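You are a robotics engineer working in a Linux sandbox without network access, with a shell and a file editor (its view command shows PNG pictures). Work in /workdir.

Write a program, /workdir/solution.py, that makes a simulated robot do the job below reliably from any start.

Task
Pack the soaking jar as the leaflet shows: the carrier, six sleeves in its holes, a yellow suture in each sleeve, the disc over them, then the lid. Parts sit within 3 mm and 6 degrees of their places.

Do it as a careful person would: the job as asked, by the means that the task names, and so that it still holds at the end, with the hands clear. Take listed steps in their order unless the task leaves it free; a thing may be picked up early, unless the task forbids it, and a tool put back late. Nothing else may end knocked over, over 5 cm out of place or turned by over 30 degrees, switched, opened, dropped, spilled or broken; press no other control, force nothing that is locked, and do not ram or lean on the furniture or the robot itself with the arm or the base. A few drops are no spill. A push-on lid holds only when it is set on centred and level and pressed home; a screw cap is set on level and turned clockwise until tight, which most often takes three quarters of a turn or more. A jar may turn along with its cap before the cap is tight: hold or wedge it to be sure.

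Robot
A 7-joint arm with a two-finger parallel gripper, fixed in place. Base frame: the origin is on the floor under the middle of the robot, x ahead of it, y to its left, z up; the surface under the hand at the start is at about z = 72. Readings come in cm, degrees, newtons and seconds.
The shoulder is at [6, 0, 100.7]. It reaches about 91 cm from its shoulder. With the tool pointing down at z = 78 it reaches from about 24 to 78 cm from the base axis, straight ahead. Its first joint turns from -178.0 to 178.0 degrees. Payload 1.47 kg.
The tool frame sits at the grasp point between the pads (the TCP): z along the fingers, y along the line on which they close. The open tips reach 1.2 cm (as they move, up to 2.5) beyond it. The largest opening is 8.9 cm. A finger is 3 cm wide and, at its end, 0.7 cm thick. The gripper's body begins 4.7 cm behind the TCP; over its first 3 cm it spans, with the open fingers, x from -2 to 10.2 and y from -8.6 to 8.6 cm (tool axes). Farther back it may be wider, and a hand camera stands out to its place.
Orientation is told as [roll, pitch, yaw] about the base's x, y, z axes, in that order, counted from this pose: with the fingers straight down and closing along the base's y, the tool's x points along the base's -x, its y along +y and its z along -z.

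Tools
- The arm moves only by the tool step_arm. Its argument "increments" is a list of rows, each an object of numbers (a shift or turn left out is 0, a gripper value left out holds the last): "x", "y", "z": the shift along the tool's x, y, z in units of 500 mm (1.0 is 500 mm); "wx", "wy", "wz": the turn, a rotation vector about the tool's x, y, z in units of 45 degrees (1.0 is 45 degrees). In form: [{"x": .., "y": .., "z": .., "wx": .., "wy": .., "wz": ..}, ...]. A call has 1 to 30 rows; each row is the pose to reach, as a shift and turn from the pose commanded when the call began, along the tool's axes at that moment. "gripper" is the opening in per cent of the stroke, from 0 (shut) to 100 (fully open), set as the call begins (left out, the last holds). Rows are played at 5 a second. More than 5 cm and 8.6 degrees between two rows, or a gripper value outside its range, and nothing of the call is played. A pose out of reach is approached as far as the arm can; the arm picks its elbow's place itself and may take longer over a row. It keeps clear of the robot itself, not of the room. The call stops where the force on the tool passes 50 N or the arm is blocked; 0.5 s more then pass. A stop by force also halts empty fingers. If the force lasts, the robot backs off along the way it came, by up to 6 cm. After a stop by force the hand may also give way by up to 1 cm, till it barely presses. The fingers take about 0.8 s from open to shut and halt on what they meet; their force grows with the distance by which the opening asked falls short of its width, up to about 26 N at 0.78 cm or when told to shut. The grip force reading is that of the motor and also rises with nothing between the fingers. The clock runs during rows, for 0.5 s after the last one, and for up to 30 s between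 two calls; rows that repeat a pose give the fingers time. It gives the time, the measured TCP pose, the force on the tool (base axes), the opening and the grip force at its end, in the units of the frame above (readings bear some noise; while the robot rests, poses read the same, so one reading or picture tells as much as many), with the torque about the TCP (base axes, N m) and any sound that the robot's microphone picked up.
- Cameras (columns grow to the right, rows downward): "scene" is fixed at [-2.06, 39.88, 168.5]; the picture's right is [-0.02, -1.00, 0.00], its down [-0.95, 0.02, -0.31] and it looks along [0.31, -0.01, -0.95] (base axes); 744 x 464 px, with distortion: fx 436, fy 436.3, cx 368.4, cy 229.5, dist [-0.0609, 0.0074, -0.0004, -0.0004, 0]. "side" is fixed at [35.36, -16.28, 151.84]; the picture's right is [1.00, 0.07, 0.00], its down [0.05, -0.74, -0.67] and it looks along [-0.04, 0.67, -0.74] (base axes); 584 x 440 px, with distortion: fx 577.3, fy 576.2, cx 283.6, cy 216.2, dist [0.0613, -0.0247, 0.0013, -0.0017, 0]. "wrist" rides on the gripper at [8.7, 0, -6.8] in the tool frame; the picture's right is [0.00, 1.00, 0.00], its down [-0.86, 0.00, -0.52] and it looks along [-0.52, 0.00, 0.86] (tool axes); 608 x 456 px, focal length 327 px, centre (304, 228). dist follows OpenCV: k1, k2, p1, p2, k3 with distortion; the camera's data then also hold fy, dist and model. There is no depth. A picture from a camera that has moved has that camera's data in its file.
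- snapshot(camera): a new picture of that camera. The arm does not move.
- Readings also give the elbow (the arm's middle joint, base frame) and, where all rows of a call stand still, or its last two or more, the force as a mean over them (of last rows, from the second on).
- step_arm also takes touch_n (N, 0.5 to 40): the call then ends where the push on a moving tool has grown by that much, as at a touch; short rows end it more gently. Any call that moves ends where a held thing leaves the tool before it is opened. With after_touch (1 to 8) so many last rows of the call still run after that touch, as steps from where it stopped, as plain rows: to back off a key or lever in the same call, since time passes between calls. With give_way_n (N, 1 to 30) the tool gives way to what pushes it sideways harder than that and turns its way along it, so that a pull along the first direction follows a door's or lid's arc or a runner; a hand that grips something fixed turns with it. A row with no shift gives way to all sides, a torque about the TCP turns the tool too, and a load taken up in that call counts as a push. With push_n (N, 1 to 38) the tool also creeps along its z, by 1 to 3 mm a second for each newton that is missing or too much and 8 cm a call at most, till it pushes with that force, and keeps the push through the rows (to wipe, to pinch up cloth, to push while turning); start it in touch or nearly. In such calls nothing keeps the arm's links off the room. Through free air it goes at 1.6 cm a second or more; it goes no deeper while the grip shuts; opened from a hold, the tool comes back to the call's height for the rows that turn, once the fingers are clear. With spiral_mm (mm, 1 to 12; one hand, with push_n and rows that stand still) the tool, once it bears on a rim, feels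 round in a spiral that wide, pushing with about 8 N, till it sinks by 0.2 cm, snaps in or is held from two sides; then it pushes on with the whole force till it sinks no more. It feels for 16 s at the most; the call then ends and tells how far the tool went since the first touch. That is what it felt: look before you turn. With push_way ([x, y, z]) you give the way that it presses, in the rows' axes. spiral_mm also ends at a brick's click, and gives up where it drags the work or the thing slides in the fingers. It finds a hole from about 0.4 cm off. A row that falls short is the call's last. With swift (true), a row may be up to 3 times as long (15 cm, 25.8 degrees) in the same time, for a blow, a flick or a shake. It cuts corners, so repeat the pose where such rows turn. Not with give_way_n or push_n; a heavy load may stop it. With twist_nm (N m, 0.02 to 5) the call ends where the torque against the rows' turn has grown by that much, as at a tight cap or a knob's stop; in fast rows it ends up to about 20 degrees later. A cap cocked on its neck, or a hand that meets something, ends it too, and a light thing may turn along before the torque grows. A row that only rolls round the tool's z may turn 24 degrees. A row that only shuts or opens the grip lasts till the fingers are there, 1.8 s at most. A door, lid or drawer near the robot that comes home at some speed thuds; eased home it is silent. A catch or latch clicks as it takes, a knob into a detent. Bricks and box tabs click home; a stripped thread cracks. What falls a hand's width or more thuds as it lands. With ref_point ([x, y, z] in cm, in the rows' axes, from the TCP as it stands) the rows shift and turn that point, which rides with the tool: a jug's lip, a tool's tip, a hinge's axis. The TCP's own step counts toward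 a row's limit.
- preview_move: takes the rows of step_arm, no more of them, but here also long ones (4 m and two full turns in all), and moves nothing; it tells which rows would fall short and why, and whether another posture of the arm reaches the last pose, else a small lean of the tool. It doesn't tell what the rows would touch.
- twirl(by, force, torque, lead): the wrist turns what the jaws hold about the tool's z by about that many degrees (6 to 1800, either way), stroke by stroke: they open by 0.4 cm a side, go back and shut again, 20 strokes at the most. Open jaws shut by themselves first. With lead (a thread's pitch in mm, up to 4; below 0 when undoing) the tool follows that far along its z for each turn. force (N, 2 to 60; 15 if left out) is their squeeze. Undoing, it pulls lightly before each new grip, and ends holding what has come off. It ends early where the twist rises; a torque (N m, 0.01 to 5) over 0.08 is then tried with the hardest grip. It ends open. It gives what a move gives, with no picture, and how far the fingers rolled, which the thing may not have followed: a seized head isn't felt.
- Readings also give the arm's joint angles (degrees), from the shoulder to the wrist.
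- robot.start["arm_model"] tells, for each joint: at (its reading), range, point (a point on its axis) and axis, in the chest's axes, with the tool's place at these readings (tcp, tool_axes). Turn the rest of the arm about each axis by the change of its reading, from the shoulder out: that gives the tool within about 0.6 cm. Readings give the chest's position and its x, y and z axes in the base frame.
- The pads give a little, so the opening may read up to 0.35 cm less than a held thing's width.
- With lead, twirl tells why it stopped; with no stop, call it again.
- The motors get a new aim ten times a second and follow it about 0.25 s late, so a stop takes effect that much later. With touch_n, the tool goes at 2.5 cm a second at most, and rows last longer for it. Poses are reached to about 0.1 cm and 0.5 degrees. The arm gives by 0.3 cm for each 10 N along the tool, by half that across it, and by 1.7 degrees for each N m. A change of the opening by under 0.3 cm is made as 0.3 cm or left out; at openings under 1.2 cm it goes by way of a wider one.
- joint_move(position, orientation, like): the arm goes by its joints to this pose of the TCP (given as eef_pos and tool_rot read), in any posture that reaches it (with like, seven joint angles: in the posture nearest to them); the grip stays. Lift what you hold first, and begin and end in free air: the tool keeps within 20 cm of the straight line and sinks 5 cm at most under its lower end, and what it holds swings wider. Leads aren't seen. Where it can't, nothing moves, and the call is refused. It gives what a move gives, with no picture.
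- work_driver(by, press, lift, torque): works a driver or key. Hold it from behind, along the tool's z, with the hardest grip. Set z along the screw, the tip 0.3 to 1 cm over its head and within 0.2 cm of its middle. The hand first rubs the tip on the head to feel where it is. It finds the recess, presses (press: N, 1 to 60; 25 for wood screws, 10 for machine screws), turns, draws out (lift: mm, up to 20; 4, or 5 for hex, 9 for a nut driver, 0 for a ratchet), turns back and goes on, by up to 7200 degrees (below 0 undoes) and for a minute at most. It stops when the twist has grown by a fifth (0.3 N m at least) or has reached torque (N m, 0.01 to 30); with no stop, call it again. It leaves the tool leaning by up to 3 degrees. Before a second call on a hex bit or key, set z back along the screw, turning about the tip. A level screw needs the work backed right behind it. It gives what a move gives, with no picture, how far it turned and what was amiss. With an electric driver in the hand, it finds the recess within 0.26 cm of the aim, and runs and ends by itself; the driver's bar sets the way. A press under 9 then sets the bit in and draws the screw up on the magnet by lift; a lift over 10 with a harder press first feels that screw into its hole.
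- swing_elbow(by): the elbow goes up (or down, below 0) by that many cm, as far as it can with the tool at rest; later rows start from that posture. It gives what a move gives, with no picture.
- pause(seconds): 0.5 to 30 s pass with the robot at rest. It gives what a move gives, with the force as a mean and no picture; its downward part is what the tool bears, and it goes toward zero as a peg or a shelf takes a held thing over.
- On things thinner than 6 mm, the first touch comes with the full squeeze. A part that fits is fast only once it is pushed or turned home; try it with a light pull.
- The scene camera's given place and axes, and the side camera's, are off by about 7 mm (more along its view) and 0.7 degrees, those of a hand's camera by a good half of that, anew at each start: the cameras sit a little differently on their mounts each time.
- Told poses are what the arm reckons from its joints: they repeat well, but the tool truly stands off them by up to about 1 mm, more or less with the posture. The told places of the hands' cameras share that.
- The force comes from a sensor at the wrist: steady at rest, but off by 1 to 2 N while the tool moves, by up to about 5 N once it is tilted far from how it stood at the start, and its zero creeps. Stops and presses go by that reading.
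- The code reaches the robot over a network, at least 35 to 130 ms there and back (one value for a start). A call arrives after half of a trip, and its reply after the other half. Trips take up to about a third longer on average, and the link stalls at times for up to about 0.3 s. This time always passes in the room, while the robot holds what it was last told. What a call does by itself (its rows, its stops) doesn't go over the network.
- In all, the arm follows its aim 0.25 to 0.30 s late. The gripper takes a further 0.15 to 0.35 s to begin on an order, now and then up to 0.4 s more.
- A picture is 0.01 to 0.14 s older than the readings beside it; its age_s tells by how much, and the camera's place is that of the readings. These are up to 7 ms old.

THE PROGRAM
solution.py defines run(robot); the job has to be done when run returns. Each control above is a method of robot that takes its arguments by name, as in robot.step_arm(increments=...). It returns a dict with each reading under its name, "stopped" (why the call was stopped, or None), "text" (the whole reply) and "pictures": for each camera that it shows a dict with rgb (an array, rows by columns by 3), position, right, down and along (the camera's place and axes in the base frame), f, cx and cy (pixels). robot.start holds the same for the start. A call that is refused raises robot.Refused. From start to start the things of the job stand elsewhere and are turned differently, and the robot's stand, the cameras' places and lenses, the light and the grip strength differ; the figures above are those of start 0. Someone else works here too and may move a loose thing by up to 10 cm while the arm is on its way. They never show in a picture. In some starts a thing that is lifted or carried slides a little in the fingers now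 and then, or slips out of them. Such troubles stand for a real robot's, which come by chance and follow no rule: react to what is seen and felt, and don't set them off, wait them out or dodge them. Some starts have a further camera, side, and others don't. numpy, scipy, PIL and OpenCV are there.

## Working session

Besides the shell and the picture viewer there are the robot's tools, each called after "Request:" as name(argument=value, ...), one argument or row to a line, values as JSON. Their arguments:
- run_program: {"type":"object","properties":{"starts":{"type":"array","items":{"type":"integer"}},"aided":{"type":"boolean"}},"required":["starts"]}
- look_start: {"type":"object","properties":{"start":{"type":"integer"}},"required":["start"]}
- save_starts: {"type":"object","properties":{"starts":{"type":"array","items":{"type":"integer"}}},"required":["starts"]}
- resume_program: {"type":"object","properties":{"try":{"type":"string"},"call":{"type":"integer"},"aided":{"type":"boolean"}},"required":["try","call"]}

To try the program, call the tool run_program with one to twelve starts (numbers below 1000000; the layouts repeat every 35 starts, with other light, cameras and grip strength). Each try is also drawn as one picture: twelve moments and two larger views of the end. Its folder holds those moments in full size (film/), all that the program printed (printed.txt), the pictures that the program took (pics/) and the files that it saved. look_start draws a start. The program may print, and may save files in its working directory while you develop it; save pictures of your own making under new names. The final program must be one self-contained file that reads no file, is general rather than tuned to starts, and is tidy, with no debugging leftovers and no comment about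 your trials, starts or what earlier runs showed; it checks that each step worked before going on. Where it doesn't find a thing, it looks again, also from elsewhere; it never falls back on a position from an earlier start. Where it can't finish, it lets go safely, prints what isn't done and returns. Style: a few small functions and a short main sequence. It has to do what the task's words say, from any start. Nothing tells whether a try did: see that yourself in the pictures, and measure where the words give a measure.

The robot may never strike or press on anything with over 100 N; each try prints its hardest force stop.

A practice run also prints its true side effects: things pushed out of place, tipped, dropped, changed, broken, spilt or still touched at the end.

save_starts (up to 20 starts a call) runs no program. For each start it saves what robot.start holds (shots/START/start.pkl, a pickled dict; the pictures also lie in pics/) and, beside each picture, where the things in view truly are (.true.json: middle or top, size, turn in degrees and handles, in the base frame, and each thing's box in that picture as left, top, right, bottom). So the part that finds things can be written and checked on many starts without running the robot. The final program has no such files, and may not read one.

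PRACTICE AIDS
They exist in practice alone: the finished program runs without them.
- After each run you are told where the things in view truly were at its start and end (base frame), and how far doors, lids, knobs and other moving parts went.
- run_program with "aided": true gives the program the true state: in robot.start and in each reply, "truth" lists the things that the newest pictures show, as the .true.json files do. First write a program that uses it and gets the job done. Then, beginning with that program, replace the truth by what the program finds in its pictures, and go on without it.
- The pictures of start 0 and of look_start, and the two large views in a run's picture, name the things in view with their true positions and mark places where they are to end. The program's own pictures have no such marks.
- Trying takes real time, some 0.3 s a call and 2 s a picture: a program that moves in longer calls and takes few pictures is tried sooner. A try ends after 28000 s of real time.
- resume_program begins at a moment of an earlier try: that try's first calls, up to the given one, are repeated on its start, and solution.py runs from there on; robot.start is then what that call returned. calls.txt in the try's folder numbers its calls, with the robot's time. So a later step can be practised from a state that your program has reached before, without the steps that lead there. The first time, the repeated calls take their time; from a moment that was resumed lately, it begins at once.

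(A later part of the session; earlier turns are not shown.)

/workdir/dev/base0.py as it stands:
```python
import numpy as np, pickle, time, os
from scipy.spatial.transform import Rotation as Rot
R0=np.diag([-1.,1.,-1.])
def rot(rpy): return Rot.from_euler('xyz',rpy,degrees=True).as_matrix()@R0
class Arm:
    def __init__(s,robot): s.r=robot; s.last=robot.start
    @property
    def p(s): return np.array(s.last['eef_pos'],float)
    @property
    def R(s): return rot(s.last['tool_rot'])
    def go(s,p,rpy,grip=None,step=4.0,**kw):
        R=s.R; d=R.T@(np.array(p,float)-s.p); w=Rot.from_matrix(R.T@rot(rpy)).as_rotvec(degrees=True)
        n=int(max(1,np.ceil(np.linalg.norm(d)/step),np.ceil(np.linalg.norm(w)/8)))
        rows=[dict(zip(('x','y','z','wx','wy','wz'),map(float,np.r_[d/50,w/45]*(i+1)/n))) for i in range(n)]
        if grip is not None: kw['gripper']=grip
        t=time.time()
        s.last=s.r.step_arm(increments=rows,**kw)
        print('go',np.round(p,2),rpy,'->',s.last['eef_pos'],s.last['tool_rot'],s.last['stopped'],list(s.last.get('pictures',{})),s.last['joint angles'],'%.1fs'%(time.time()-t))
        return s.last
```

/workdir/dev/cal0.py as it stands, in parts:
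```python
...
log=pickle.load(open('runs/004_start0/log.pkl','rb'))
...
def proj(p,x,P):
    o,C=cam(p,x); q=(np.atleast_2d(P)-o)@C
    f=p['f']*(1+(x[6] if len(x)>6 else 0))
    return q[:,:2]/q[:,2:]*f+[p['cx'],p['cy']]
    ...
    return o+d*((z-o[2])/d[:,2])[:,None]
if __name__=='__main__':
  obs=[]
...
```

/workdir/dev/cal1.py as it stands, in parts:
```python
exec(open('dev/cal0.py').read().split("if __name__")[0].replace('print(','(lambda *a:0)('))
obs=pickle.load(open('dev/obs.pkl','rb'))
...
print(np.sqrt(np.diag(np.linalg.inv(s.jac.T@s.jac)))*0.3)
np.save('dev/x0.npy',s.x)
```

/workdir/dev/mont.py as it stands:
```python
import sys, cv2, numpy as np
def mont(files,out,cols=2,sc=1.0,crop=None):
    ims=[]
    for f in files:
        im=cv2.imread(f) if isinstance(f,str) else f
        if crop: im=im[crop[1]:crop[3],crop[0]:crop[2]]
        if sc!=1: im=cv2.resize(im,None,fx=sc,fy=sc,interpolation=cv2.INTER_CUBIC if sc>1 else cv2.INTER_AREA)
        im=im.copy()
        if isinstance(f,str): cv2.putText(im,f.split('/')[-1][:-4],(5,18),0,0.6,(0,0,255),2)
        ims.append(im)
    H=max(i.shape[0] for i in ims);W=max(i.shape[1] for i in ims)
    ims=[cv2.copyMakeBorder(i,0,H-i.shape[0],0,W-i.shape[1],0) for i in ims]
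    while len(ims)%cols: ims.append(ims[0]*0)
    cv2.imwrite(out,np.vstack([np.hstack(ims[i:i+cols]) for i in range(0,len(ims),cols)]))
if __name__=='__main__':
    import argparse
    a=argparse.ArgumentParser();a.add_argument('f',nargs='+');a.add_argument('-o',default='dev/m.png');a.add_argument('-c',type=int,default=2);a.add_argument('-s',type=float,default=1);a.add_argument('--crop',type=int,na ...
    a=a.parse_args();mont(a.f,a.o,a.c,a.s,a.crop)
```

```bash
cd /workdir && cat $(ls -d runs/* | tail -1)/printed.txt
```

```text
go [40 50 92] [0, 0, -60] -> [39.97, 50.02, 92.06] [-0.3, -0.1, -60.2] None [] [58.9, 28.6, -4.0, 85.9, 2.1, 65.8, -65.3] 1.3s
    pause 3.2 [39.98, 49.96, 92.04] [-0.2, -0.1, -60.1] [0.2, 0.3, 0.1] [58.9, 28.5, -4.0, 86.2, 2.1, 65.7, -65.4]
    pause 4.3 [39.98, 49.96, 92.03] [-0.2, -0.1, -60.1] [0.2, 0.2, 0.1] [58.9, 28.5, -4.0, 86.2, 2.1, 65.7, -65.4]
    pause 5.3 [39.98, 49.96, 92.03] [-0.2, -0.1, -60.1] [0.1, 0.3, 0.1] [58.9, 28.5, -4.0, 86.2, 2.1, 65.7, -65.4]
    zero 6.1 [39.98, 49.96, 92.03] [-0.2, -0.1, -60.1] [0.1, 0.1, 0.2] [58.9, 28.5, -4.0, 86.2, 2.1, 65.7, -65.4]
    zero 6.8 [39.98, 49.96, 92.03] [-0.2, -0.1, -60.1] [0.1, 0.1, 0.2] [58.9, 28.5, -4.0, 86.2, 2.1, 65.7, -65.5]
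    zero 7.6 [39.98, 49.96, 92.03] [-0.2, -0.1, -60.1] [0.2, 0.2, 0.1] [58.9, 28.5, -4.0, 86.2, 2.1, 65.7, -65.4]
    zero 8.3 [39.98, 49.96, 92.03] [-0.2, -0.1, -60.1] [0.2, 0.2, 0.2] [58.9, 28.5, -4.0, 86.2, 2.1, 65.7, -65.4]
    pause 9.4 [39.98, 49.96, 92.03] [-0.2, -0.1, -60.1] [0.1, 0.2, 0.3] [58.9, 28.5, -4.0, 86.2, 2.1, 65.7, -65.5]
    y+.05 10.1 [39.98, 49.96, 92.03] [-0.2, -0.1, -60.1] [0.1, 0.2, 0.2] [58.9, 28.5, -4.0, 86.2, 2.1, 65.7, -65.5]
    pause 11.2 [39.98, 49.96, 92.03] [-0.2, -0.1, -60.1] [0.1, 0.1, 0.3] [58.9, 28.5, -4.0, 86.2, 2.1, 65.7, -65.5]
    y+.05 11.9 [40.11, 50.05, 92.01] [-0.2, -0.1, -60.1] [0.3, 0.0, 0.0] [58.8, 28.8, -4.0, 85.7, 2.1, 65.8, -65.5]
    pause 13.0 [40.1, 50.05, 92.02] [-0.2, -0.1, -60.1] [0.2, -0.1, 0.0] [58.8, 28.8, -4.0, 85.7, 2.1, 65.8, -65.5]
    y+.05 13.8 [40.1, 50.05, 92.02] [-0.2, -0.1, -60.1] [0.2, -0.1, 0.1] [58.8, 28.8, -4.0, 85.7, 2.1, 65.8, -65.5]
    pause 14.8 [40.1, 50.05, 92.02] [-0.2, -0.1, -60.1] [0.2, 0.0, 0.0] [58.8, 28.8, -4.0, 85.7, 2.1, 65.8, -65.5]
    y+.05 15.6 [40.2, 50.08, 92.01] [-0.2, -0.1, -60.1] [0.1, 0.2, 0.1] [58.7, 28.9, -4.0, 85.5, 2.1, 65.9, -65.6]
    pause 16.6 [40.19, 50.08, 92.01] [-0.2, -0.1, -60.1] [0.0, 0.3, 0.2] [58.7, 28.9, -4.0, 85.6, 2.1, 65.9, -65.6]
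    fix 17.3 [39.95, 50.07, 92.01] [-0.2, -0.1, -60.0] [0.2, 0.1, 0.2] [58.9, 28.6, -3.9, 86.0, 2.1, 65.7, -65.4]
    pause 18.4 [39.97, 50.06, 92.01] [-0.2, -0.1, -60.1] [0.2, 0.1, 0.0] [58.9, 28.6, -3.9, 86.0, 2.1, 65.7, -65.4]
    fix 19.1 [39.97, 49.96, 92.01] [-0.2, -0.1, -60.1] [0.1, -0.1, 0.0] [58.8, 28.4, -3.9, 86.3, 2.1, 65.6, -65.4]
    pause 20.2 [39.96, 49.96, 91.99] [-0.2, -0.1, -60.1] [0.2, -0.1, 0.1] [58.8, 28.5, -3.9, 86.3, 2.1, 65.6, -65.4]
    fix 20.9 [40.07, 49.96, 91.99] [-0.3, -0.1, -60.1] [0.1, 0.1, 0.0] [58.7, 28.6, -3.9, 86.1, 2.1, 65.7, -65.5]
    pause 22.0 [40.06, 49.97, 92.0] [-0.2, -0.1, -60.1] [0.2, 0.1, 0.0] [58.8, 28.6, -3.9, 86.1, 2.1, 65.7, -65.5]
    fix 22.7 [39.95, 50.06, 92.01] [-0.2, -0.1, -60.0] [0.0, 0.0, 0.1] [58.9, 28.6, -3.9, 86.0, 2.1, 65.7, -65.3]
    pause 23.8 [39.97, 50.05, 92.01] [-0.2, -0.1, -60.1] [0.0, 0.0, 0.1] [58.8, 28.6, -3.9, 86.0, 2.1, 65.7, -65.4]
    down1 24.8 [39.96, 49.99, 90.95] [-0.3, -0.1, -60.0] [0.3, -0.1, -0.3] [58.7, 29.1, -3.7, 87.0, 2.0, 64.3, -65.4]
    down1 25.7 [39.99, 49.99, 90.02] [-0.2, -0.1, -60.1] [0.1, 0.3, -0.3] [58.6, 29.5, -3.6, 87.9, 2.0, 62.9, -65.4]
    down1 26.7 [40.01, 49.98, 88.95] [-0.3, -0.1, -60.1] [0.1, 0.1, 0.1] [58.5, 30.2, -3.5, 88.7, 2.0, 61.5, -65.4]
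    down1 27.6 [40.01, 49.99, 87.98] [-0.3, -0.1, -60.1] [0.2, -0.2, 0.0] [58.4, 30.8, -3.4, 89.4, 2.0, 60.2, -65.4]
    pause 28.7 [40.02, 50.01, 88.01] [-0.2, -0.1, -60.1] [0.2, -0.1, 0.1] [58.4, 30.8, -3.4, 89.4, 2.0, 60.1, -65.4]
    touch 30.0 [39.98, 50.0, 90.01] [-0.2, -0.1, -60.1] [0.2, 0.0, -0.1] [60.3, 29.6, -5.7, 88.0, 3.2, 62.8, -66.1]
    pause 31.1 [39.98, 50.0, 90.0] [-0.2, -0.1, -60.1] [0.2, 0.0, -0.2] [60.3, 29.6, -5.7, 87.9, 3.2, 62.9, -66.1]
go [45 45 90] [0, 0, -130] -> [45.0, 45.02, 89.97] [0.0, 0.3, -129.8] None [] [62.6, 28.3, -16.7, 91.4, 9.0, 61.4, -6.7] 1.4s
    pause 34.5 [45.01, 45.01, 89.99] [-0.1, 0.3, -129.9] [0.2, 0.1, 0.1] [62.6, 28.2, -16.7, 91.4, 9.0, 61.4, -6.6]
    pause 35.5 [45.01, 45.01, 89.99] [-0.1, 0.3, -129.9] [0.2, 0.0, 0.1] [62.6, 28.2, -16.7, 91.4, 9.0, 61.4, -6.6]
    pause 36.5 [45.02, 45.01, 89.99] [-0.1, 0.3, -129.9] [0.2, 0.1, 0.2] [62.6, 28.2, -16.7, 91.4, 9.0, 61.4, -6.6]
    zero 37.3 [45.01, 45.01, 89.99] [-0.1, 0.3, -129.9] [0.2, 0.1, 0.1] [62.6, 28.2, -16.7, 91.4, 9.0, 61.4, -6.6]
    zero 38.1 [45.01, 45.01, 89.99] [-0.1, 0.3, -129.9] [0.2, 0.1, 0.2] [62.6, 28.2, -16.7, 91.4, 9.0, 61.4, -6.6]
    zero 38.8 [45.02, 45.01, 89.99] [-0.1, 0.3, -129.9] [0.3, 0.2, 0.1] [62.6, 28.2, -16.7, 91.4, 9.0, 61.4, -6.6]
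    zero 39.6 [45.01, 45.01, 89.99] [-0.1, 0.3, -129.9] [0.3, 0.0, 0.2] [62.6, 28.2, -16.7, 91.4, 9.0, 61.4, -6.6]
    pause 40.6 [45.02, 45.01, 89.99] [-0.1, 0.3, -129.9] [0.2, 0.0, 0.1] [62.6, 28.2, -16.7, 91.4, 9.0, 61.4, -6.6]
    y+.05 41.4 [45.01, 45.01, 89.99] [-0.1, 0.3, -129.9] [0.2, 0.0, 0.2] [62.6, 28.2, -16.7, 91.4, 9.0, 61.4, -6.6]
    pause 42.4 [45.01, 45.01, 89.99] [-0.1, 0.3, -129.9] [0.2, 0.1, 0.2] [62.6, 28.2, -16.7, 91.4, 9.0, 61.4, -6.6]
    y+.05 43.2 [45.12, 44.99, 89.94] [-0.1, 0.3, -129.9] [0.1, 0.1, 0.3] [62.5, 28.4, -16.7, 91.2, 9.0, 61.5, -6.7]
    pause 44.2 [45.11, 45.0, 89.96] [-0.1, 0.3, -129.9] [0.0, 0.0, 0.3] [62.5, 28.4, -16.7, 91.2, 9.0, 61.5, -6.7]
    y+.05 45.0 [45.09, 44.91, 89.99] [-0.1, 0.3, -129.9] [0.3, 0.2, 0.2] [62.5, 28.2, -16.7, 91.5, 9.0, 61.4, -6.7]
    pause 46.0 [45.08, 44.91, 89.98] [-0.1, 0.3, -129.9] [0.1, 0.2, 0.2] [62.5, 28.2, -16.7, 91.4, 9.0, 61.4, -6.7]
    y+.05 46.8 [45.2, 44.9, 89.99] [0.0, 0.3, -129.9] [0.0, 0.0, 0.0] [62.4, 28.3, -16.7, 91.3, 9.0, 61.5, -6.8]
    pause 47.8 [45.2, 44.9, 89.99] [-0.1, 0.3, -129.9] [0.0, 0.2, 0.2] [62.4, 28.3, -16.7, 91.3, 9.0, 61.5, -6.8]
    fix 48.6 [44.97, 45.05, 89.99] [0.0, 0.3, -129.9] [0.0, 0.1, -0.1] [62.6, 28.2, -16.7, 91.4, 9.0, 61.4, -6.6]
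    pause 49.7 [44.99, 45.03, 89.97] [-0.1, 0.3, -129.9] [0.0, 0.1, -0.1] [62.6, 28.2, -16.7, 91.4, 9.0, 61.4, -6.6]
    fix 50.5 [44.99, 45.03, 89.98] [-0.1, 0.3, -129.9] [-0.1, 0.2, -0.2] [62.6, 28.2, -16.7, 91.4, 9.0, 61.4, -6.6]
    pause 51.5 [44.99, 45.03, 89.98] [-0.1, 0.3, -129.9] [0.0, 0.1, -0.2] [62.6, 28.2, -16.7, 91.4, 9.0, 61.4, -6.6]
    fix 52.3 [45.0, 44.93, 90.09] [-0.1, 0.3, -129.9] [-0.1, 0.4, -0.2] [62.5, 28.0, -16.7, 91.6, 8.9, 61.4, -6.6]
    pause 53.3 [44.99, 44.9, 90.01] [-0.1, 0.3, -129.9] [-0.1, 0.2, -0.1] [62.6, 28.1, -16.7, 91.6, 8.9, 61.4, -6.6]
    fix 54.1 [44.97, 45.02, 90.0] [-0.1, 0.3, -129.9] [0.1, 0.2, -0.2] [62.6, 28.2, -16.6, 91.4, 8.9, 61.5, -6.6]
    pause 55.1 [44.98, 45.02, 90.02] [-0.1, 0.3, -129.9] [0.1, 0.1, -0.1] [62.6, 28.2, -16.7, 91.4, 8.9, 61.5, -6.6]
    down1 56.1 [45.0, 45.05, 89.01] [-0.1, 0.2, -129.9] [0.0, -0.1, 0.3] [62.4, 28.9, -16.4, 92.0, 9.1, 60.2, -6.7]
    down1 57.1 [44.94, 45.0, 87.94] [-0.1, 0.2, -129.9] [0.1, -0.1, -0.1] [64.1, 29.7, -18.4, 93.0, 10.6, 58.8, -7.6]
    down1 58.0 [45.0, 45.01, 87.03] [-0.1, 0.3, -129.9] [0.2, 0.0, 0.1] [63.9, 30.4, -18.1, 93.5, 10.8, 57.6, -7.8]
    down1 59.0 [45.0, 44.99, 86.03] [-0.1, 0.2, -129.9] [-0.1, 0.1, 0.1] [63.7, 31.1, -17.8, 94.1, 11.0, 56.3, -7.9]
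    pause 60.0 [45.01, 45.01, 86.07] [-0.1, 0.3, -129.9] [-0.1, -0.1, 0.1] [63.7, 31.0, -17.8, 94.1, 11.0, 56.3, -7.9]
    touch 61.4 [44.95, 45.04, 88.04] [-0.1, 0.3, -129.9] [0.5, 0.0, -0.2] [63.7, 29.6, -17.9, 92.9, 10.3, 58.8, -7.4]
    pause 62.4 [44.95, 45.04, 88.06] [-0.1, 0.3, -129.9] [0.4, 0.2, -0.2] [63.7, 29.6, -17.9, 92.8, 10.3, 58.9, -7.4]
would fall short: row 1 (row 1: the arm is stretched; short by 18.1 cm and 0.0 degrees; no clear posture reaches the last pose from here)
['stopped', 'text', 'would fall short', 'pictures']
```

```bash
cd /workdir && cp dev/base0.py solution.py && cat >> solution.py <<'E'
def run(robot):
    a=Arm(robot); log=[]
    def shot(cam='wrist'):
        r=robot.snapshot(camera=cam); log.append((a.last,r))
    s=robot.start['pictures']['side']
    P=s['position']+s['along']*42
    a.go([35,30,112],[0,0,0])
    for g in (100,30,8):
        a.go(P+[0,0,-4],[0,-0,-90],grip=g); a.last=robot.pause(seconds=1.0); shot('side'); shot()
    a.go(P+[0,0,-4],[-42,0,0],grip=8); a.last=robot.pause(seconds=1.0); shot('side')
    a.go(P+[0,0,-4],[0,0,-90],grip=8);
    for g in (100,30,8):
        a.go(P+[0,0,-4],[0,42,-90],grip=g); a.last=robot.pause(seconds=1.0); shot('side')
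    pickle.dump(log,open('log.pkl','wb'))
E
```

```text
(no output)
```

Request:
run_program(
  starts=[0],
)

```text
start 0: the program ran to its end; ended at 30 s after 26 calls; force stops 0; side effects: none; picture: runs/006_start0/film.png
truly, at the start (base frame, cm): suture carrier middle [28.2, 44.8, 77.5], turned -58.0 degrees; needle sleeve middle [8.3, 59.2, 75.5], turned -44.0 degrees; needle sleeve middle [10.4, 57.1, 75.5], turned -44.0 degrees; needle sleeve middle [12.6, 55.1, 75.5], turned -44.0 degrees; needle sleeve middle [14.8, 53.0, 75.5], turned -44.0 degrees; needle sleeve middle [16.9, 50.9, 75.5], turned -44.0 degrees; needle sleeve middle [19.1, 48.8, 75.5], turned -44.0 degrees; suture hank middle [31.7, 33.2, 75.7], turned -45.0 degrees; suture hank middle [33.8, 31.1, 75.7], turned -45.0 degrees; suture hank middle [35.9, 29.0, 75.7], turned -45.0 degrees; suture hank middle [38.0, 26.8, 75.7], turned -45.0 degrees; suture hank middle [40.1, 24.7, 75.7], turned -45.0 degrees; suture hank middle [42.2, 22.6, 75.7], turned -45.0 degrees; hold-down disc middle [34.5, 67.2, 72.8], turned -73.0 degrees; glass soaking jar middle [42.6, 54.7, 76.0], turned 119.0 degrees; domed lid middle [52.0, 30.4, 75.5], turned -34.0 degrees
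truly, at the end (base frame, cm): suture carrier middle [28.2, 44.8, 77.5], turned -58.0 degrees; needle sleeve middle [8.3, 59.2, 75.5], turned -44.0 degrees; needle sleeve middle [10.4, 57.1, 75.5], turned -44.0 degrees; needle sleeve middle [12.6, 55.1, 75.5], turned -44.0 degrees; needle sleeve middle [14.8, 53.0, 75.5], turned -44.0 degrees; needle sleeve middle [16.9, 50.9, 75.5], turned -44.0 degrees; needle sleeve middle [19.1, 48.8, 75.5], turned -44.0 degrees; suture hank middle [42.2, 22.6, 75.7], turned -45.0 degrees; hold-down disc middle [34.5, 67.2, 72.8], turned -73.0 degrees; glass soaking jar middle [42.6, 54.7, 76.0], turned 119.0 degrees; domed lid middle [52.0, 30.4, 75.5], turned -34.0 degrees
go [ 35  30 112] [0, 0, 0] -> [34.95, 29.97, 112.01] [0.1, 0.1, 0.0] None [] [53.7, -11.2, -6.7, 103.7, -1.2, 87.5, -132.9] 0.9s
go [ 33.48  11.86 116.72] [0, 0, -90] -> [33.45, 11.86, 116.75] [0.1, 0.0, -90.0] None [] [33.5, -30.9, -6.3, 111.9, -3.4, 98.8, -62.4] 1.8s
go [ 33.48  11.86 116.72] [0, 0, -90] -> [33.47, 11.89, 116.7] [0.1, 0.0, -89.9] None [] [33.5, -30.9, -6.4, 112.0, -3.4, 98.7, -62.5] 0.8s
go [ 33.48  11.86 116.72] [0, 0, -90] -> [33.46, 11.8, 116.82] [0.2, 0.0, -89.9] None [] [33.5, -31.0, -6.4, 111.8, -3.4, 98.8, -62.6] 0.7s
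go [ 33.48  11.86 116.72] [-42, 0, 0] -> [33.5, 11.89, 116.71] [-42.3, 0.2, -0.2] None [] [50.4, -12.3, -1.4, 102.1, -31.0, 121.0, -139.5] 1.8s
go [ 33.48  11.86 116.72] [0, 0, -90] -> [33.47, 11.87, 116.71] [-0.2, 0.1, -89.9] None [] [33.9, -30.7, -6.8, 111.8, -3.3, 98.9, -62.6] 2.0s
go [ 33.48  11.86 116.72] [0, 42, -90] -> [33.51, 11.82, 116.72] [0.3, 41.9, -89.7] None [] [35.7, -46.1, -26.8, 129.0, 21.5, 82.7, -76.5] 1.0s
go [ 33.48  11.86 116.72] [0, 42, -90] -> [33.51, 11.93, 116.74] [-0.3, 42.1, -90.1] None [] [35.8, -45.9, -27.0, 128.9, 21.8, 82.9, -76.3] 0.8s
go [ 33.48  11.86 116.72] [0, 42, -90] -> [33.52, 11.92, 116.73] [0.3, 42.1, -90.0] None [] [35.5, -46.3, -26.7, 129.3, 21.7, 82.3, -76.3] 0.7s
```

```bash
cd /workdir && D=$(ls -d runs/* | tail -1); python3 dev/mont.py $(ls $D/pics/*side.png | tail -n +2) $(ls $D/pics/*wrist.png | tail -2) -c 3
```

```text
(no output)
```

View /workdir/dev/m.png

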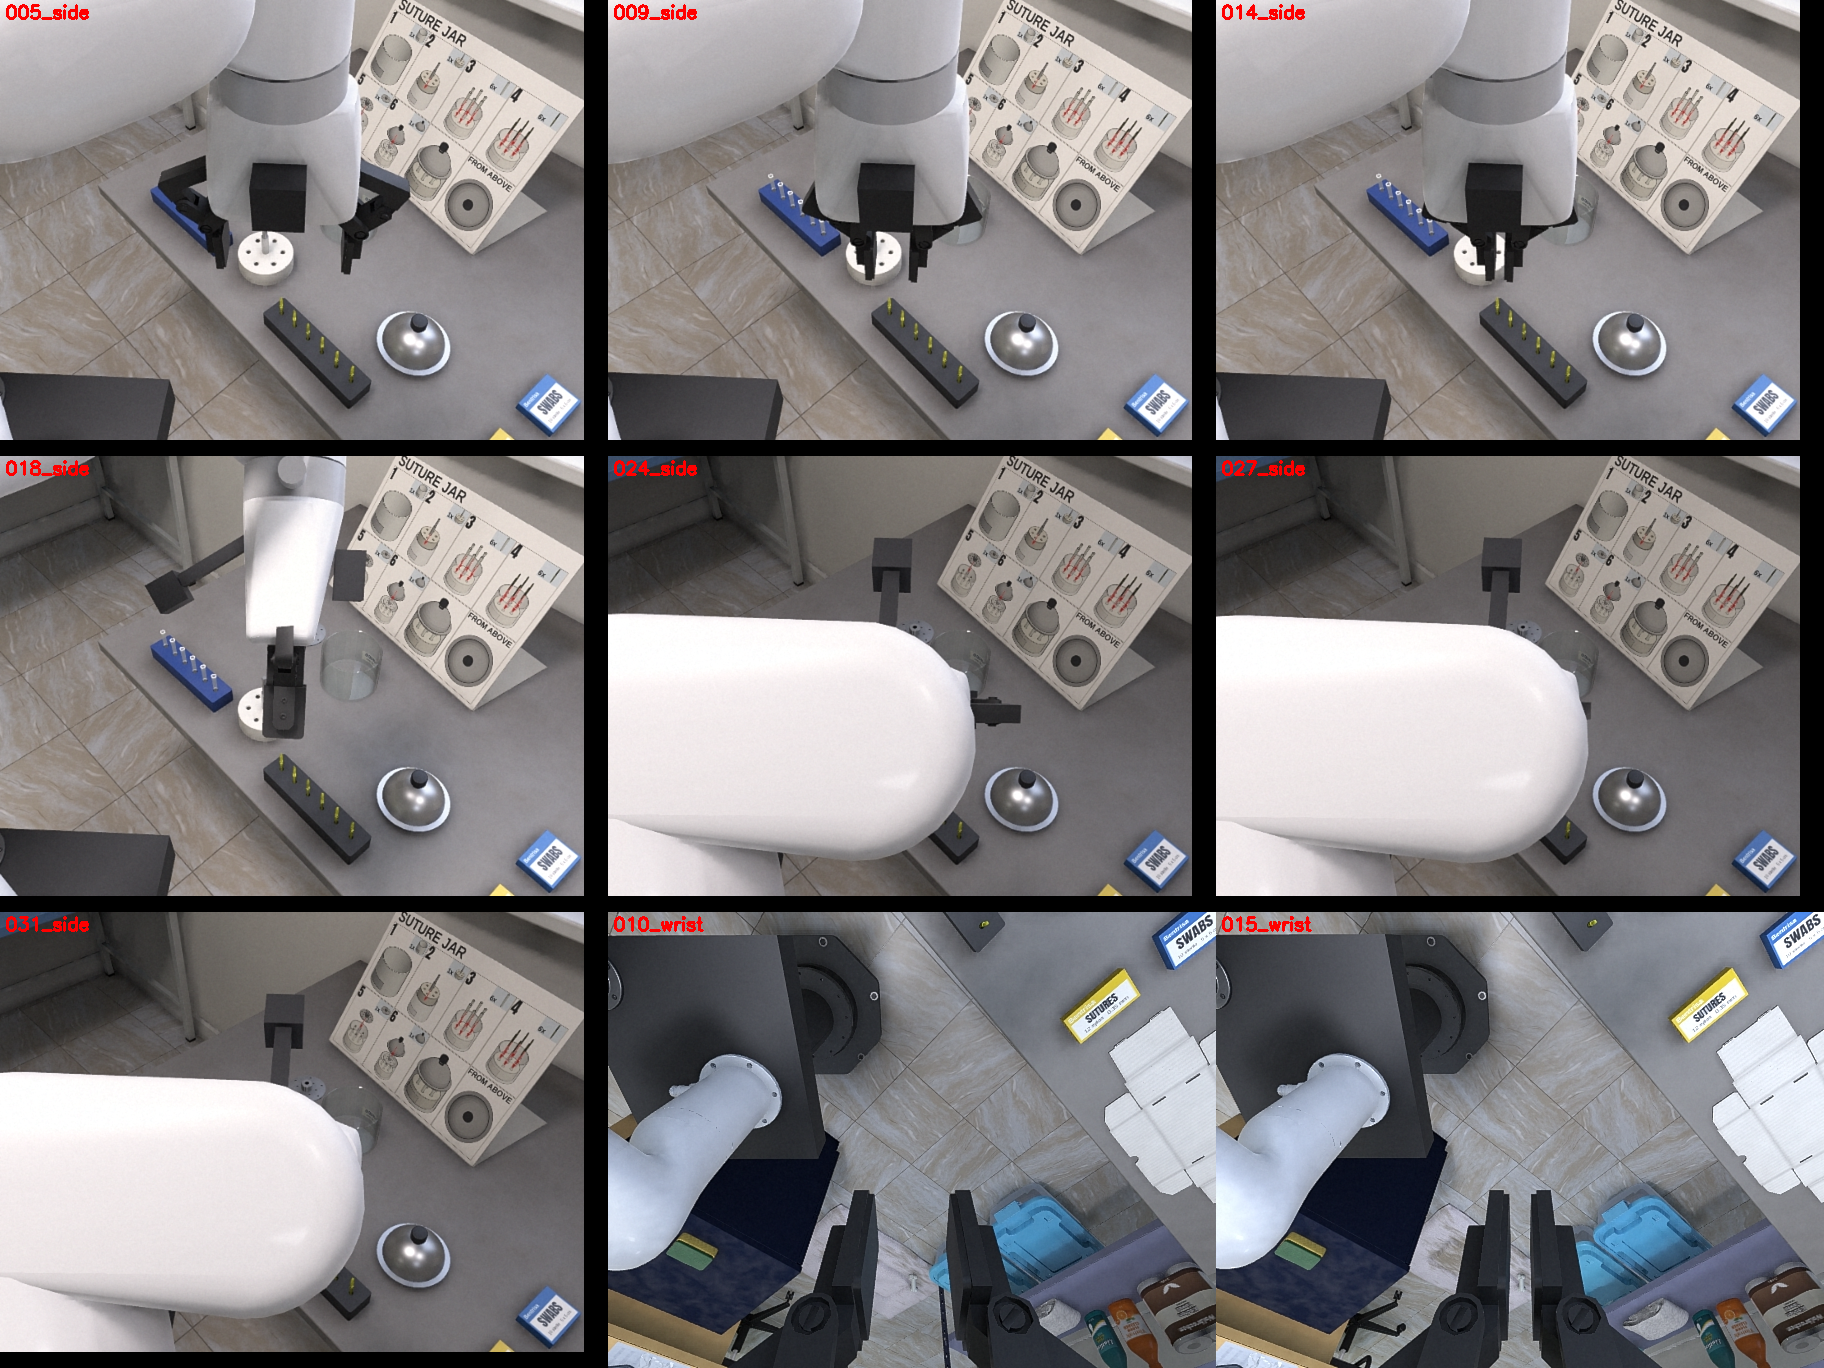

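```bash
cd /workdir && cat > dev/meas.py <<'E'
exec(open('dev/cal0.py').read().split("if __name__")[0].replace('print(','(lambda *a:0)('))
from scipy.ndimage import map_coordinates, gaussian_filter
import sys; sys.path.insert(0,'dev')
from mont import mont
X=np.load('dev/x0.npy')[:6]
W3=[r['pictures']['wrist'] for r in pickle.load(open('runs/003_start0/log.pkl','rb')) if 'wrist' in r['pictures']]
W4=[p for l,p in W]
def circ(c,r,z,n=90):
    a=np.linspace(0,2*np.pi,n,endpoint=False); return np.c_[c[0]+r*np.cos(a),c[1]+r*np.sin(a),np.full(n,z)]
def show(p,c,circles,sc=4,pad=12,x=X):
    uv=[proj(p,x,circ(np.array(c)+(k[2] if len(k)>2 else 0),k[0],k[1],int(20+k[0]*14))) for k in circles]; al=np.vstack(uv)
    lo=np.maximum(al.min(0)-pad,0).astype(int); hi=(al.max(0)+pad).astype(int)
    im=p['rgb'][lo[1]:hi[1],lo[0]:hi[0],::-1]
    sc=min(620/im.shape[0],620/im.shape[1])
    im=cv2.resize(im,None,fx=sc,fy=sc,interpolation=cv2.INTER_CUBIC)
    for q in (al-lo+0.5)*sc-0.5: cv2.circle(im,tuple(np.round(q).astype(int)),1,(0,0,255),-1)
    return im
if __name__=='__main__':
  C=[28.19,44.77]
  car=[(4.7,72),(4.7,75.5),(4.6,75.6),(.5,75.6),(.5,79.6),(.3,83)]+[(r,z,2.9*np.array([np.cos(a),np.sin(a)])) for a in np.radians(-58+60*np.arange(6)) for r,z in((.52,75.6),(.37,75.45))]
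  ims=[show(W4[4],C,car),show(W4[-1],C,car),show(W3[3],C,car)]
  ims+=[show(W3[6],[42.6,54.7],[(5.3,72),(5.3,80),(5.0,80),(5.0,72.4)])]
  ims+=[show(W3[5],[34.5,67.2],[(3.8,72.2),(1.0,73.6),(.38,73.6)]+[(.2,72.2,r*np.array([np.cos(a+d),np.sin(a+d)])) for a in np.radians(-73+60*np.arange(6)) for r,d in((3.1,0),(1.9,np.pi/6))])]
  ims+=[show(W3[7],[52,30.4],[(5.5,72.6),(4.7,72.7),(1.0,79),(1.0,77.6)])]
  mont(ims,'dev/m.png',3)
E
python3 dev/meas.py
```

```text
(no output)
```

View /workdir/dev/m.png

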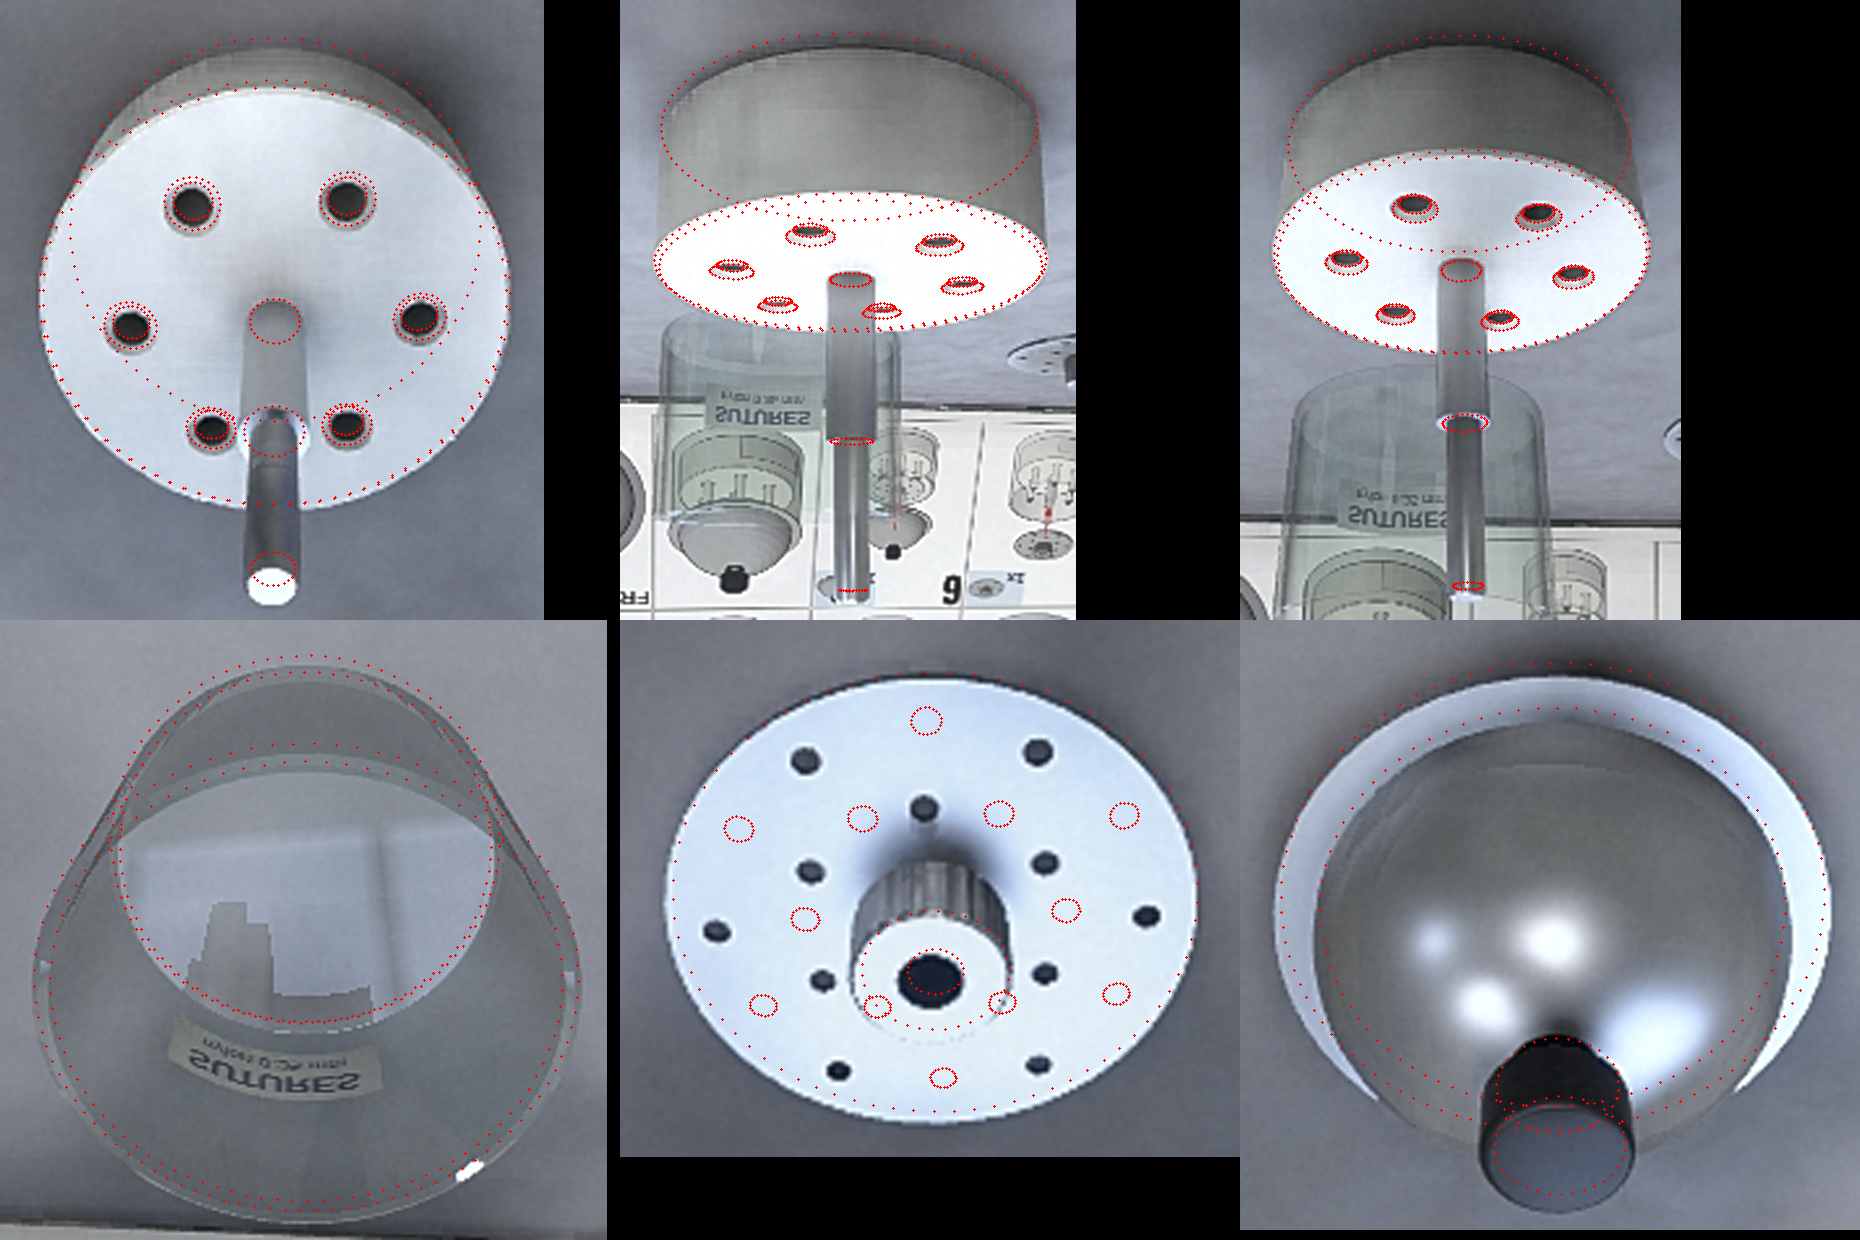

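```bash
cd /workdir && cat > dev/meas2.py <<'E'
exec(open('dev/meas.py').read().split("if __name__=='__main__':\n  C")[0])
def gray(p):
    if 'g' not in p: p['g']=gaussian_filter(p['rgb'].astype(float).mean(2),0.6)
    return p['g']
def ring(c,r,z,a): return np.c_[c[0]+r*np.cos(a),c[1]+r*np.sin(a),np.full(len(a),z)]
def edges(p,x,c,r,z,arc,pol,win):
    o,_=cam(p,x); a0=np.arctan2(o[1]-c[1],o[0]-c[0])
    a=a0+np.radians(np.linspace(*arc,int(12+r*10)))
    uv=proj(p,x,ring(c,r,z,a)); t=proj(p,x,ring(c,r,z,a+.01))-uv; n=np.c_[t[:,1],-t[:,0]]; n/=np.linalg.norm(n,axis=1)[:,None]
    n*=np.sign(((proj(p,x,ring(c,r+.01,z,a))-uv)*n).sum(1))[:,None]
    s=np.arange(-win-.5,win+.6,.1); q=uv[:,None]+n[:,None]*s[None,:,None]
    v=map_coordinates(gray(p),[q[...,1],q[...,0]],order=3,mode='nearest'); g=(v[:,10:]-v[:,:-10]); g=g*pol if pol else abs(g)
    k=g.argmax(1); ok=(g.max(1)>2)&(k>0)&(k<g.shape[1]-1)&(uv>3).all(1)&(uv<[604,452]).all(1)
    return a[ok],(uv+n*s[5:-5][k][:,None])[ok],n[ok]
def fit(par,fixed,feats,wins=(4,2,1.5,1.2)):
    names=[k for k in par if k not in fixed]
    def unp(v): d=dict(par); d.update(zip(names,v)); return d
    xx=lambda d:np.array([d['x%d'%i] for i in range(6)])
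    v=np.array([par[k] for k in names],float)
    for w in wins:
        d=unp(v); E=[edges(p,xx(d),*f(d),arc,pol,w) for p,f,arc,pol in feats]
        def res(v):
            d=unp(v); return np.concatenate([((proj(p,xx(d),ring(*f(d),a))-uv)*n).sum(1) for (p,f,_,_),(a,uv,n) in zip(feats,E)])
        s=least_squares(res,v,loss='soft_l1',f_scale=.3); v=s.x
    d=unp(v); print({k:round(float(d[k]),3) for k in names},'rms',np.sqrt(np.mean(s.fun**2)).round(2)); return d
par={'x%d'%i:X[i] for i in range(6)}
par.update(cx=28.19,cy=44.77,yaw=-58,R=2.9,rh=.37,zh=75.45,rc=.52,zt=75.6,rt=4.65,rs=.27,zs=83,rb=4.7,zb=72.05,rsh=.55,zsh=79.6)
F=[]
c=lambda d:(d['cx'],d['cy'])
for p in W4[4:10]+[W4[-1],W3[2],W3[3]]:
    steep=p['along'][2]<-.8
    F.append((p,lambda d:(c(d),d['rt'],d['zt']),(-150,150) if steep else (-80,80),-1))
    F.append((p,lambda d:(c(d),4.7,72.03),(-40,40),-1))
    if p is not W4[-1]: F.append((p,lambda d:(c(d),d['rs'],83),(-180,180),-1))
    for k in range(6):
        h=lambda d,k=k:(d['cx']+d['R']*np.cos(np.radians(d['yaw']+60*k)),d['cy']+d['R']*np.sin(np.radians(d['yaw']+60*k)))
        F.append((p,lambda d,h=h:(h(d),d['rh'],d['zh']),(-180,180) if steep else (110,250),1))
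        if steep: F.append((p,lambda d,h=h:(h(d),d['rc'],d['zt']),(100,260),1))
par['x1']-=.1;par['x2']-=.17
d=fit(par,['zs','rb','zb','rsh','zsh'],F)
X2=np.array([d['x%d'%i] for i in range(6)]); np.save('dev/x2.npy',X2)
fx=['x%d'%i for i in range(6)]; base={k:d[k] for k in fx}
print('shoulder'); fit(dict(base,cx=d['cx'],cy=d['cy'],r=.55,z=79.6),fx+['cx','cy'],[(p,lambda d:(c(d),d['r'],d['z']),arc,-1) for p in W4[4:9] for arc in((-100,-40),(40,100))],(2,1.5))
print('jar'); J=fit(dict(base,cx=42.6,cy=54.7,ri=5.0,ro=5.3,z=80,zf=72.4,rf=5.0),fx,[(W3[6],lambda d:(c(d),d['ro'],d['z']),(-180,180),0),(W3[6],lambda d:(c(d),d['ri'],d['z']),(-180,180),0),(W3[6],lambda d:(c(d),d['ro'],72.0),(-60,60),0),(W3[6],lambda d:(c(d),d['ri'],d['zf']),(100,260),0)],(2,1.5,1.2))
print('disc'); F=[]
for p in (W3[5],W4[3],W3[6]):
    F+=[(p,lambda d:(c(d),d['r'],d['z']),(-180,180),-1),(p,lambda d:(c(d),d['rb'],73.6),(-180,180),1),(p,lambda d:(c(d),d['rk'],73.6),(-70,70),-1)]
    for k in range(6):
        for nm,o in (('R1',30),('R2',0)):
            F.append((p,lambda d,k=k,nm=nm,o=o:((d['cx']+d[nm]*np.cos(np.radians(d['yaw']+60*k+o)),d['cy']+d[nm]*np.sin(np.radians(d['yaw']+60*k+o))),d['rh'],d['z']),(-180,180),1))
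D=fit(dict(base,cx=34.5,cy=67.2,r=3.8,z=72.2,rb=.42,rk=1.05,R1=3.1,R2=1.9,yaw=-73,rh=.2),fx,F,(3,2,1.5))
print('lid'); p=W3[7]
L=fit(dict(base,cx=52,cy=30.4,r=5.5,z=72.7,rd=4.8,rk=1.1),fx+['rd'],[(p,lambda d:(c(d),5.5,d['z']),(-130,130),-1),(p,lambda d:(c(d),d['rk'],78.9),(100,260),1)],(3,2,1.5))
print('sleeves'); F=[]
for p in (W3[4],W4[10]):
    for k in range(6):
        h=lambda d,k=k:(d['cx']+d['s']*(k-2.5)*np.cos(np.radians(d['yaw'])),d['cy']+d['s']*(k-2.5)*np.sin(np.radians(d['yaw'])))
        F+=[(p,lambda d,h=h:(h(d),d['ro'],d['z']),(-180,180),-1),(p,lambda d,h=h:(h(d),d['ri'],d['z']),(-180,180),1)]
S=fit(dict(base,cx=13.7,cy=54,s=3,yaw=-44,ro=.47,ri=.34,z=78.4),fx,F,(2,1.5))
hs=[S['s']*(k-2.5)*np.array([np.cos(np.radians(S['yaw'])),np.sin(np.radians(S['yaw']))]) for k in (2,3)]
mont([show(W4[-1],c(d),[(4.7,72),(4.7,d['zt']),(.55,75.6),(.55,79.6),(.35,79.6),(.35,83)],x=X2),show(W3[6],c(J),[(5.3,72),(J['ro'],J['z']),(J['ri'],J['z']),(J['ri'],J['zf'])],x=X2),
 show(W3[7],c(L),[(5.5,L['z']),(4.8,L['z']),(L['rk'],78.9),(L['rk'],77.7)],x=X2),
 show(W4[11],c(S),[(r,z,h) for h in hs for r,z in ((S['ro'],78.4),(.35,77.2),(.35,75.2),(.5,74.8))],x=X2),
 show(W4[12],(37,27.8),[(r,z,np.array([s,-s])*1.06) for s in (-1,1) for r,z in ((.1,78.8),(.25,78),(.25,76),(.45,74.8))],x=X2),
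 show(W4[12],c(L),[(5.5,L['z']),(5,72),(L['rk'],78.9),(L['rk'],77.7)],x=X2)],'dev/m.png',3)
E
python3 dev/meas2.py
```

```text
{'x0': -0.021, 'x1': -0.653, 'x2': -0.348, 'x3': -1.058, 'x4': 0.065, 'x5': 0.298, 'cx': 28.186, 'cy': 44.763, 'yaw': -57.587, 'R': 2.939, 'rh': 0.378, 'zh': 75.22, 'rc': 0.367, 'zt': 75.243, 'rt': 4.761, 'rs': 0.331} rms 0.42
shoulder
{'r': 0.56, 'z': 79.797} rms 0.78
jar
{'cx': 42.803, 'cy': 54.891, 'ri': 5.225, 'ro': 5.532, 'z': 79.616, 'zf': 72.024, 'rf': 5.0} rms 0.43
disc
{'cx': 34.382, 'cy': 67.132, 'r': 3.799, 'z': 72.405, 'rb': 0.456, 'rk': 0.972, 'R1': 3.091, 'R2': 1.906, 'yaw': -72.532, 'rh': 0.189} rms 0.7
lid
{'cx': 51.846, 'cy': 30.33, 'r': 2.964, 'z': 73.21, 'rk': 1.339} rms 0.48
sleeves
{'cx': 13.564, 'cy': 53.917, 's': 3.01, 'yaw': -43.909, 'ro': 0.457, 'ri': 0.329, 'z': 78.564} rms 0.53
```

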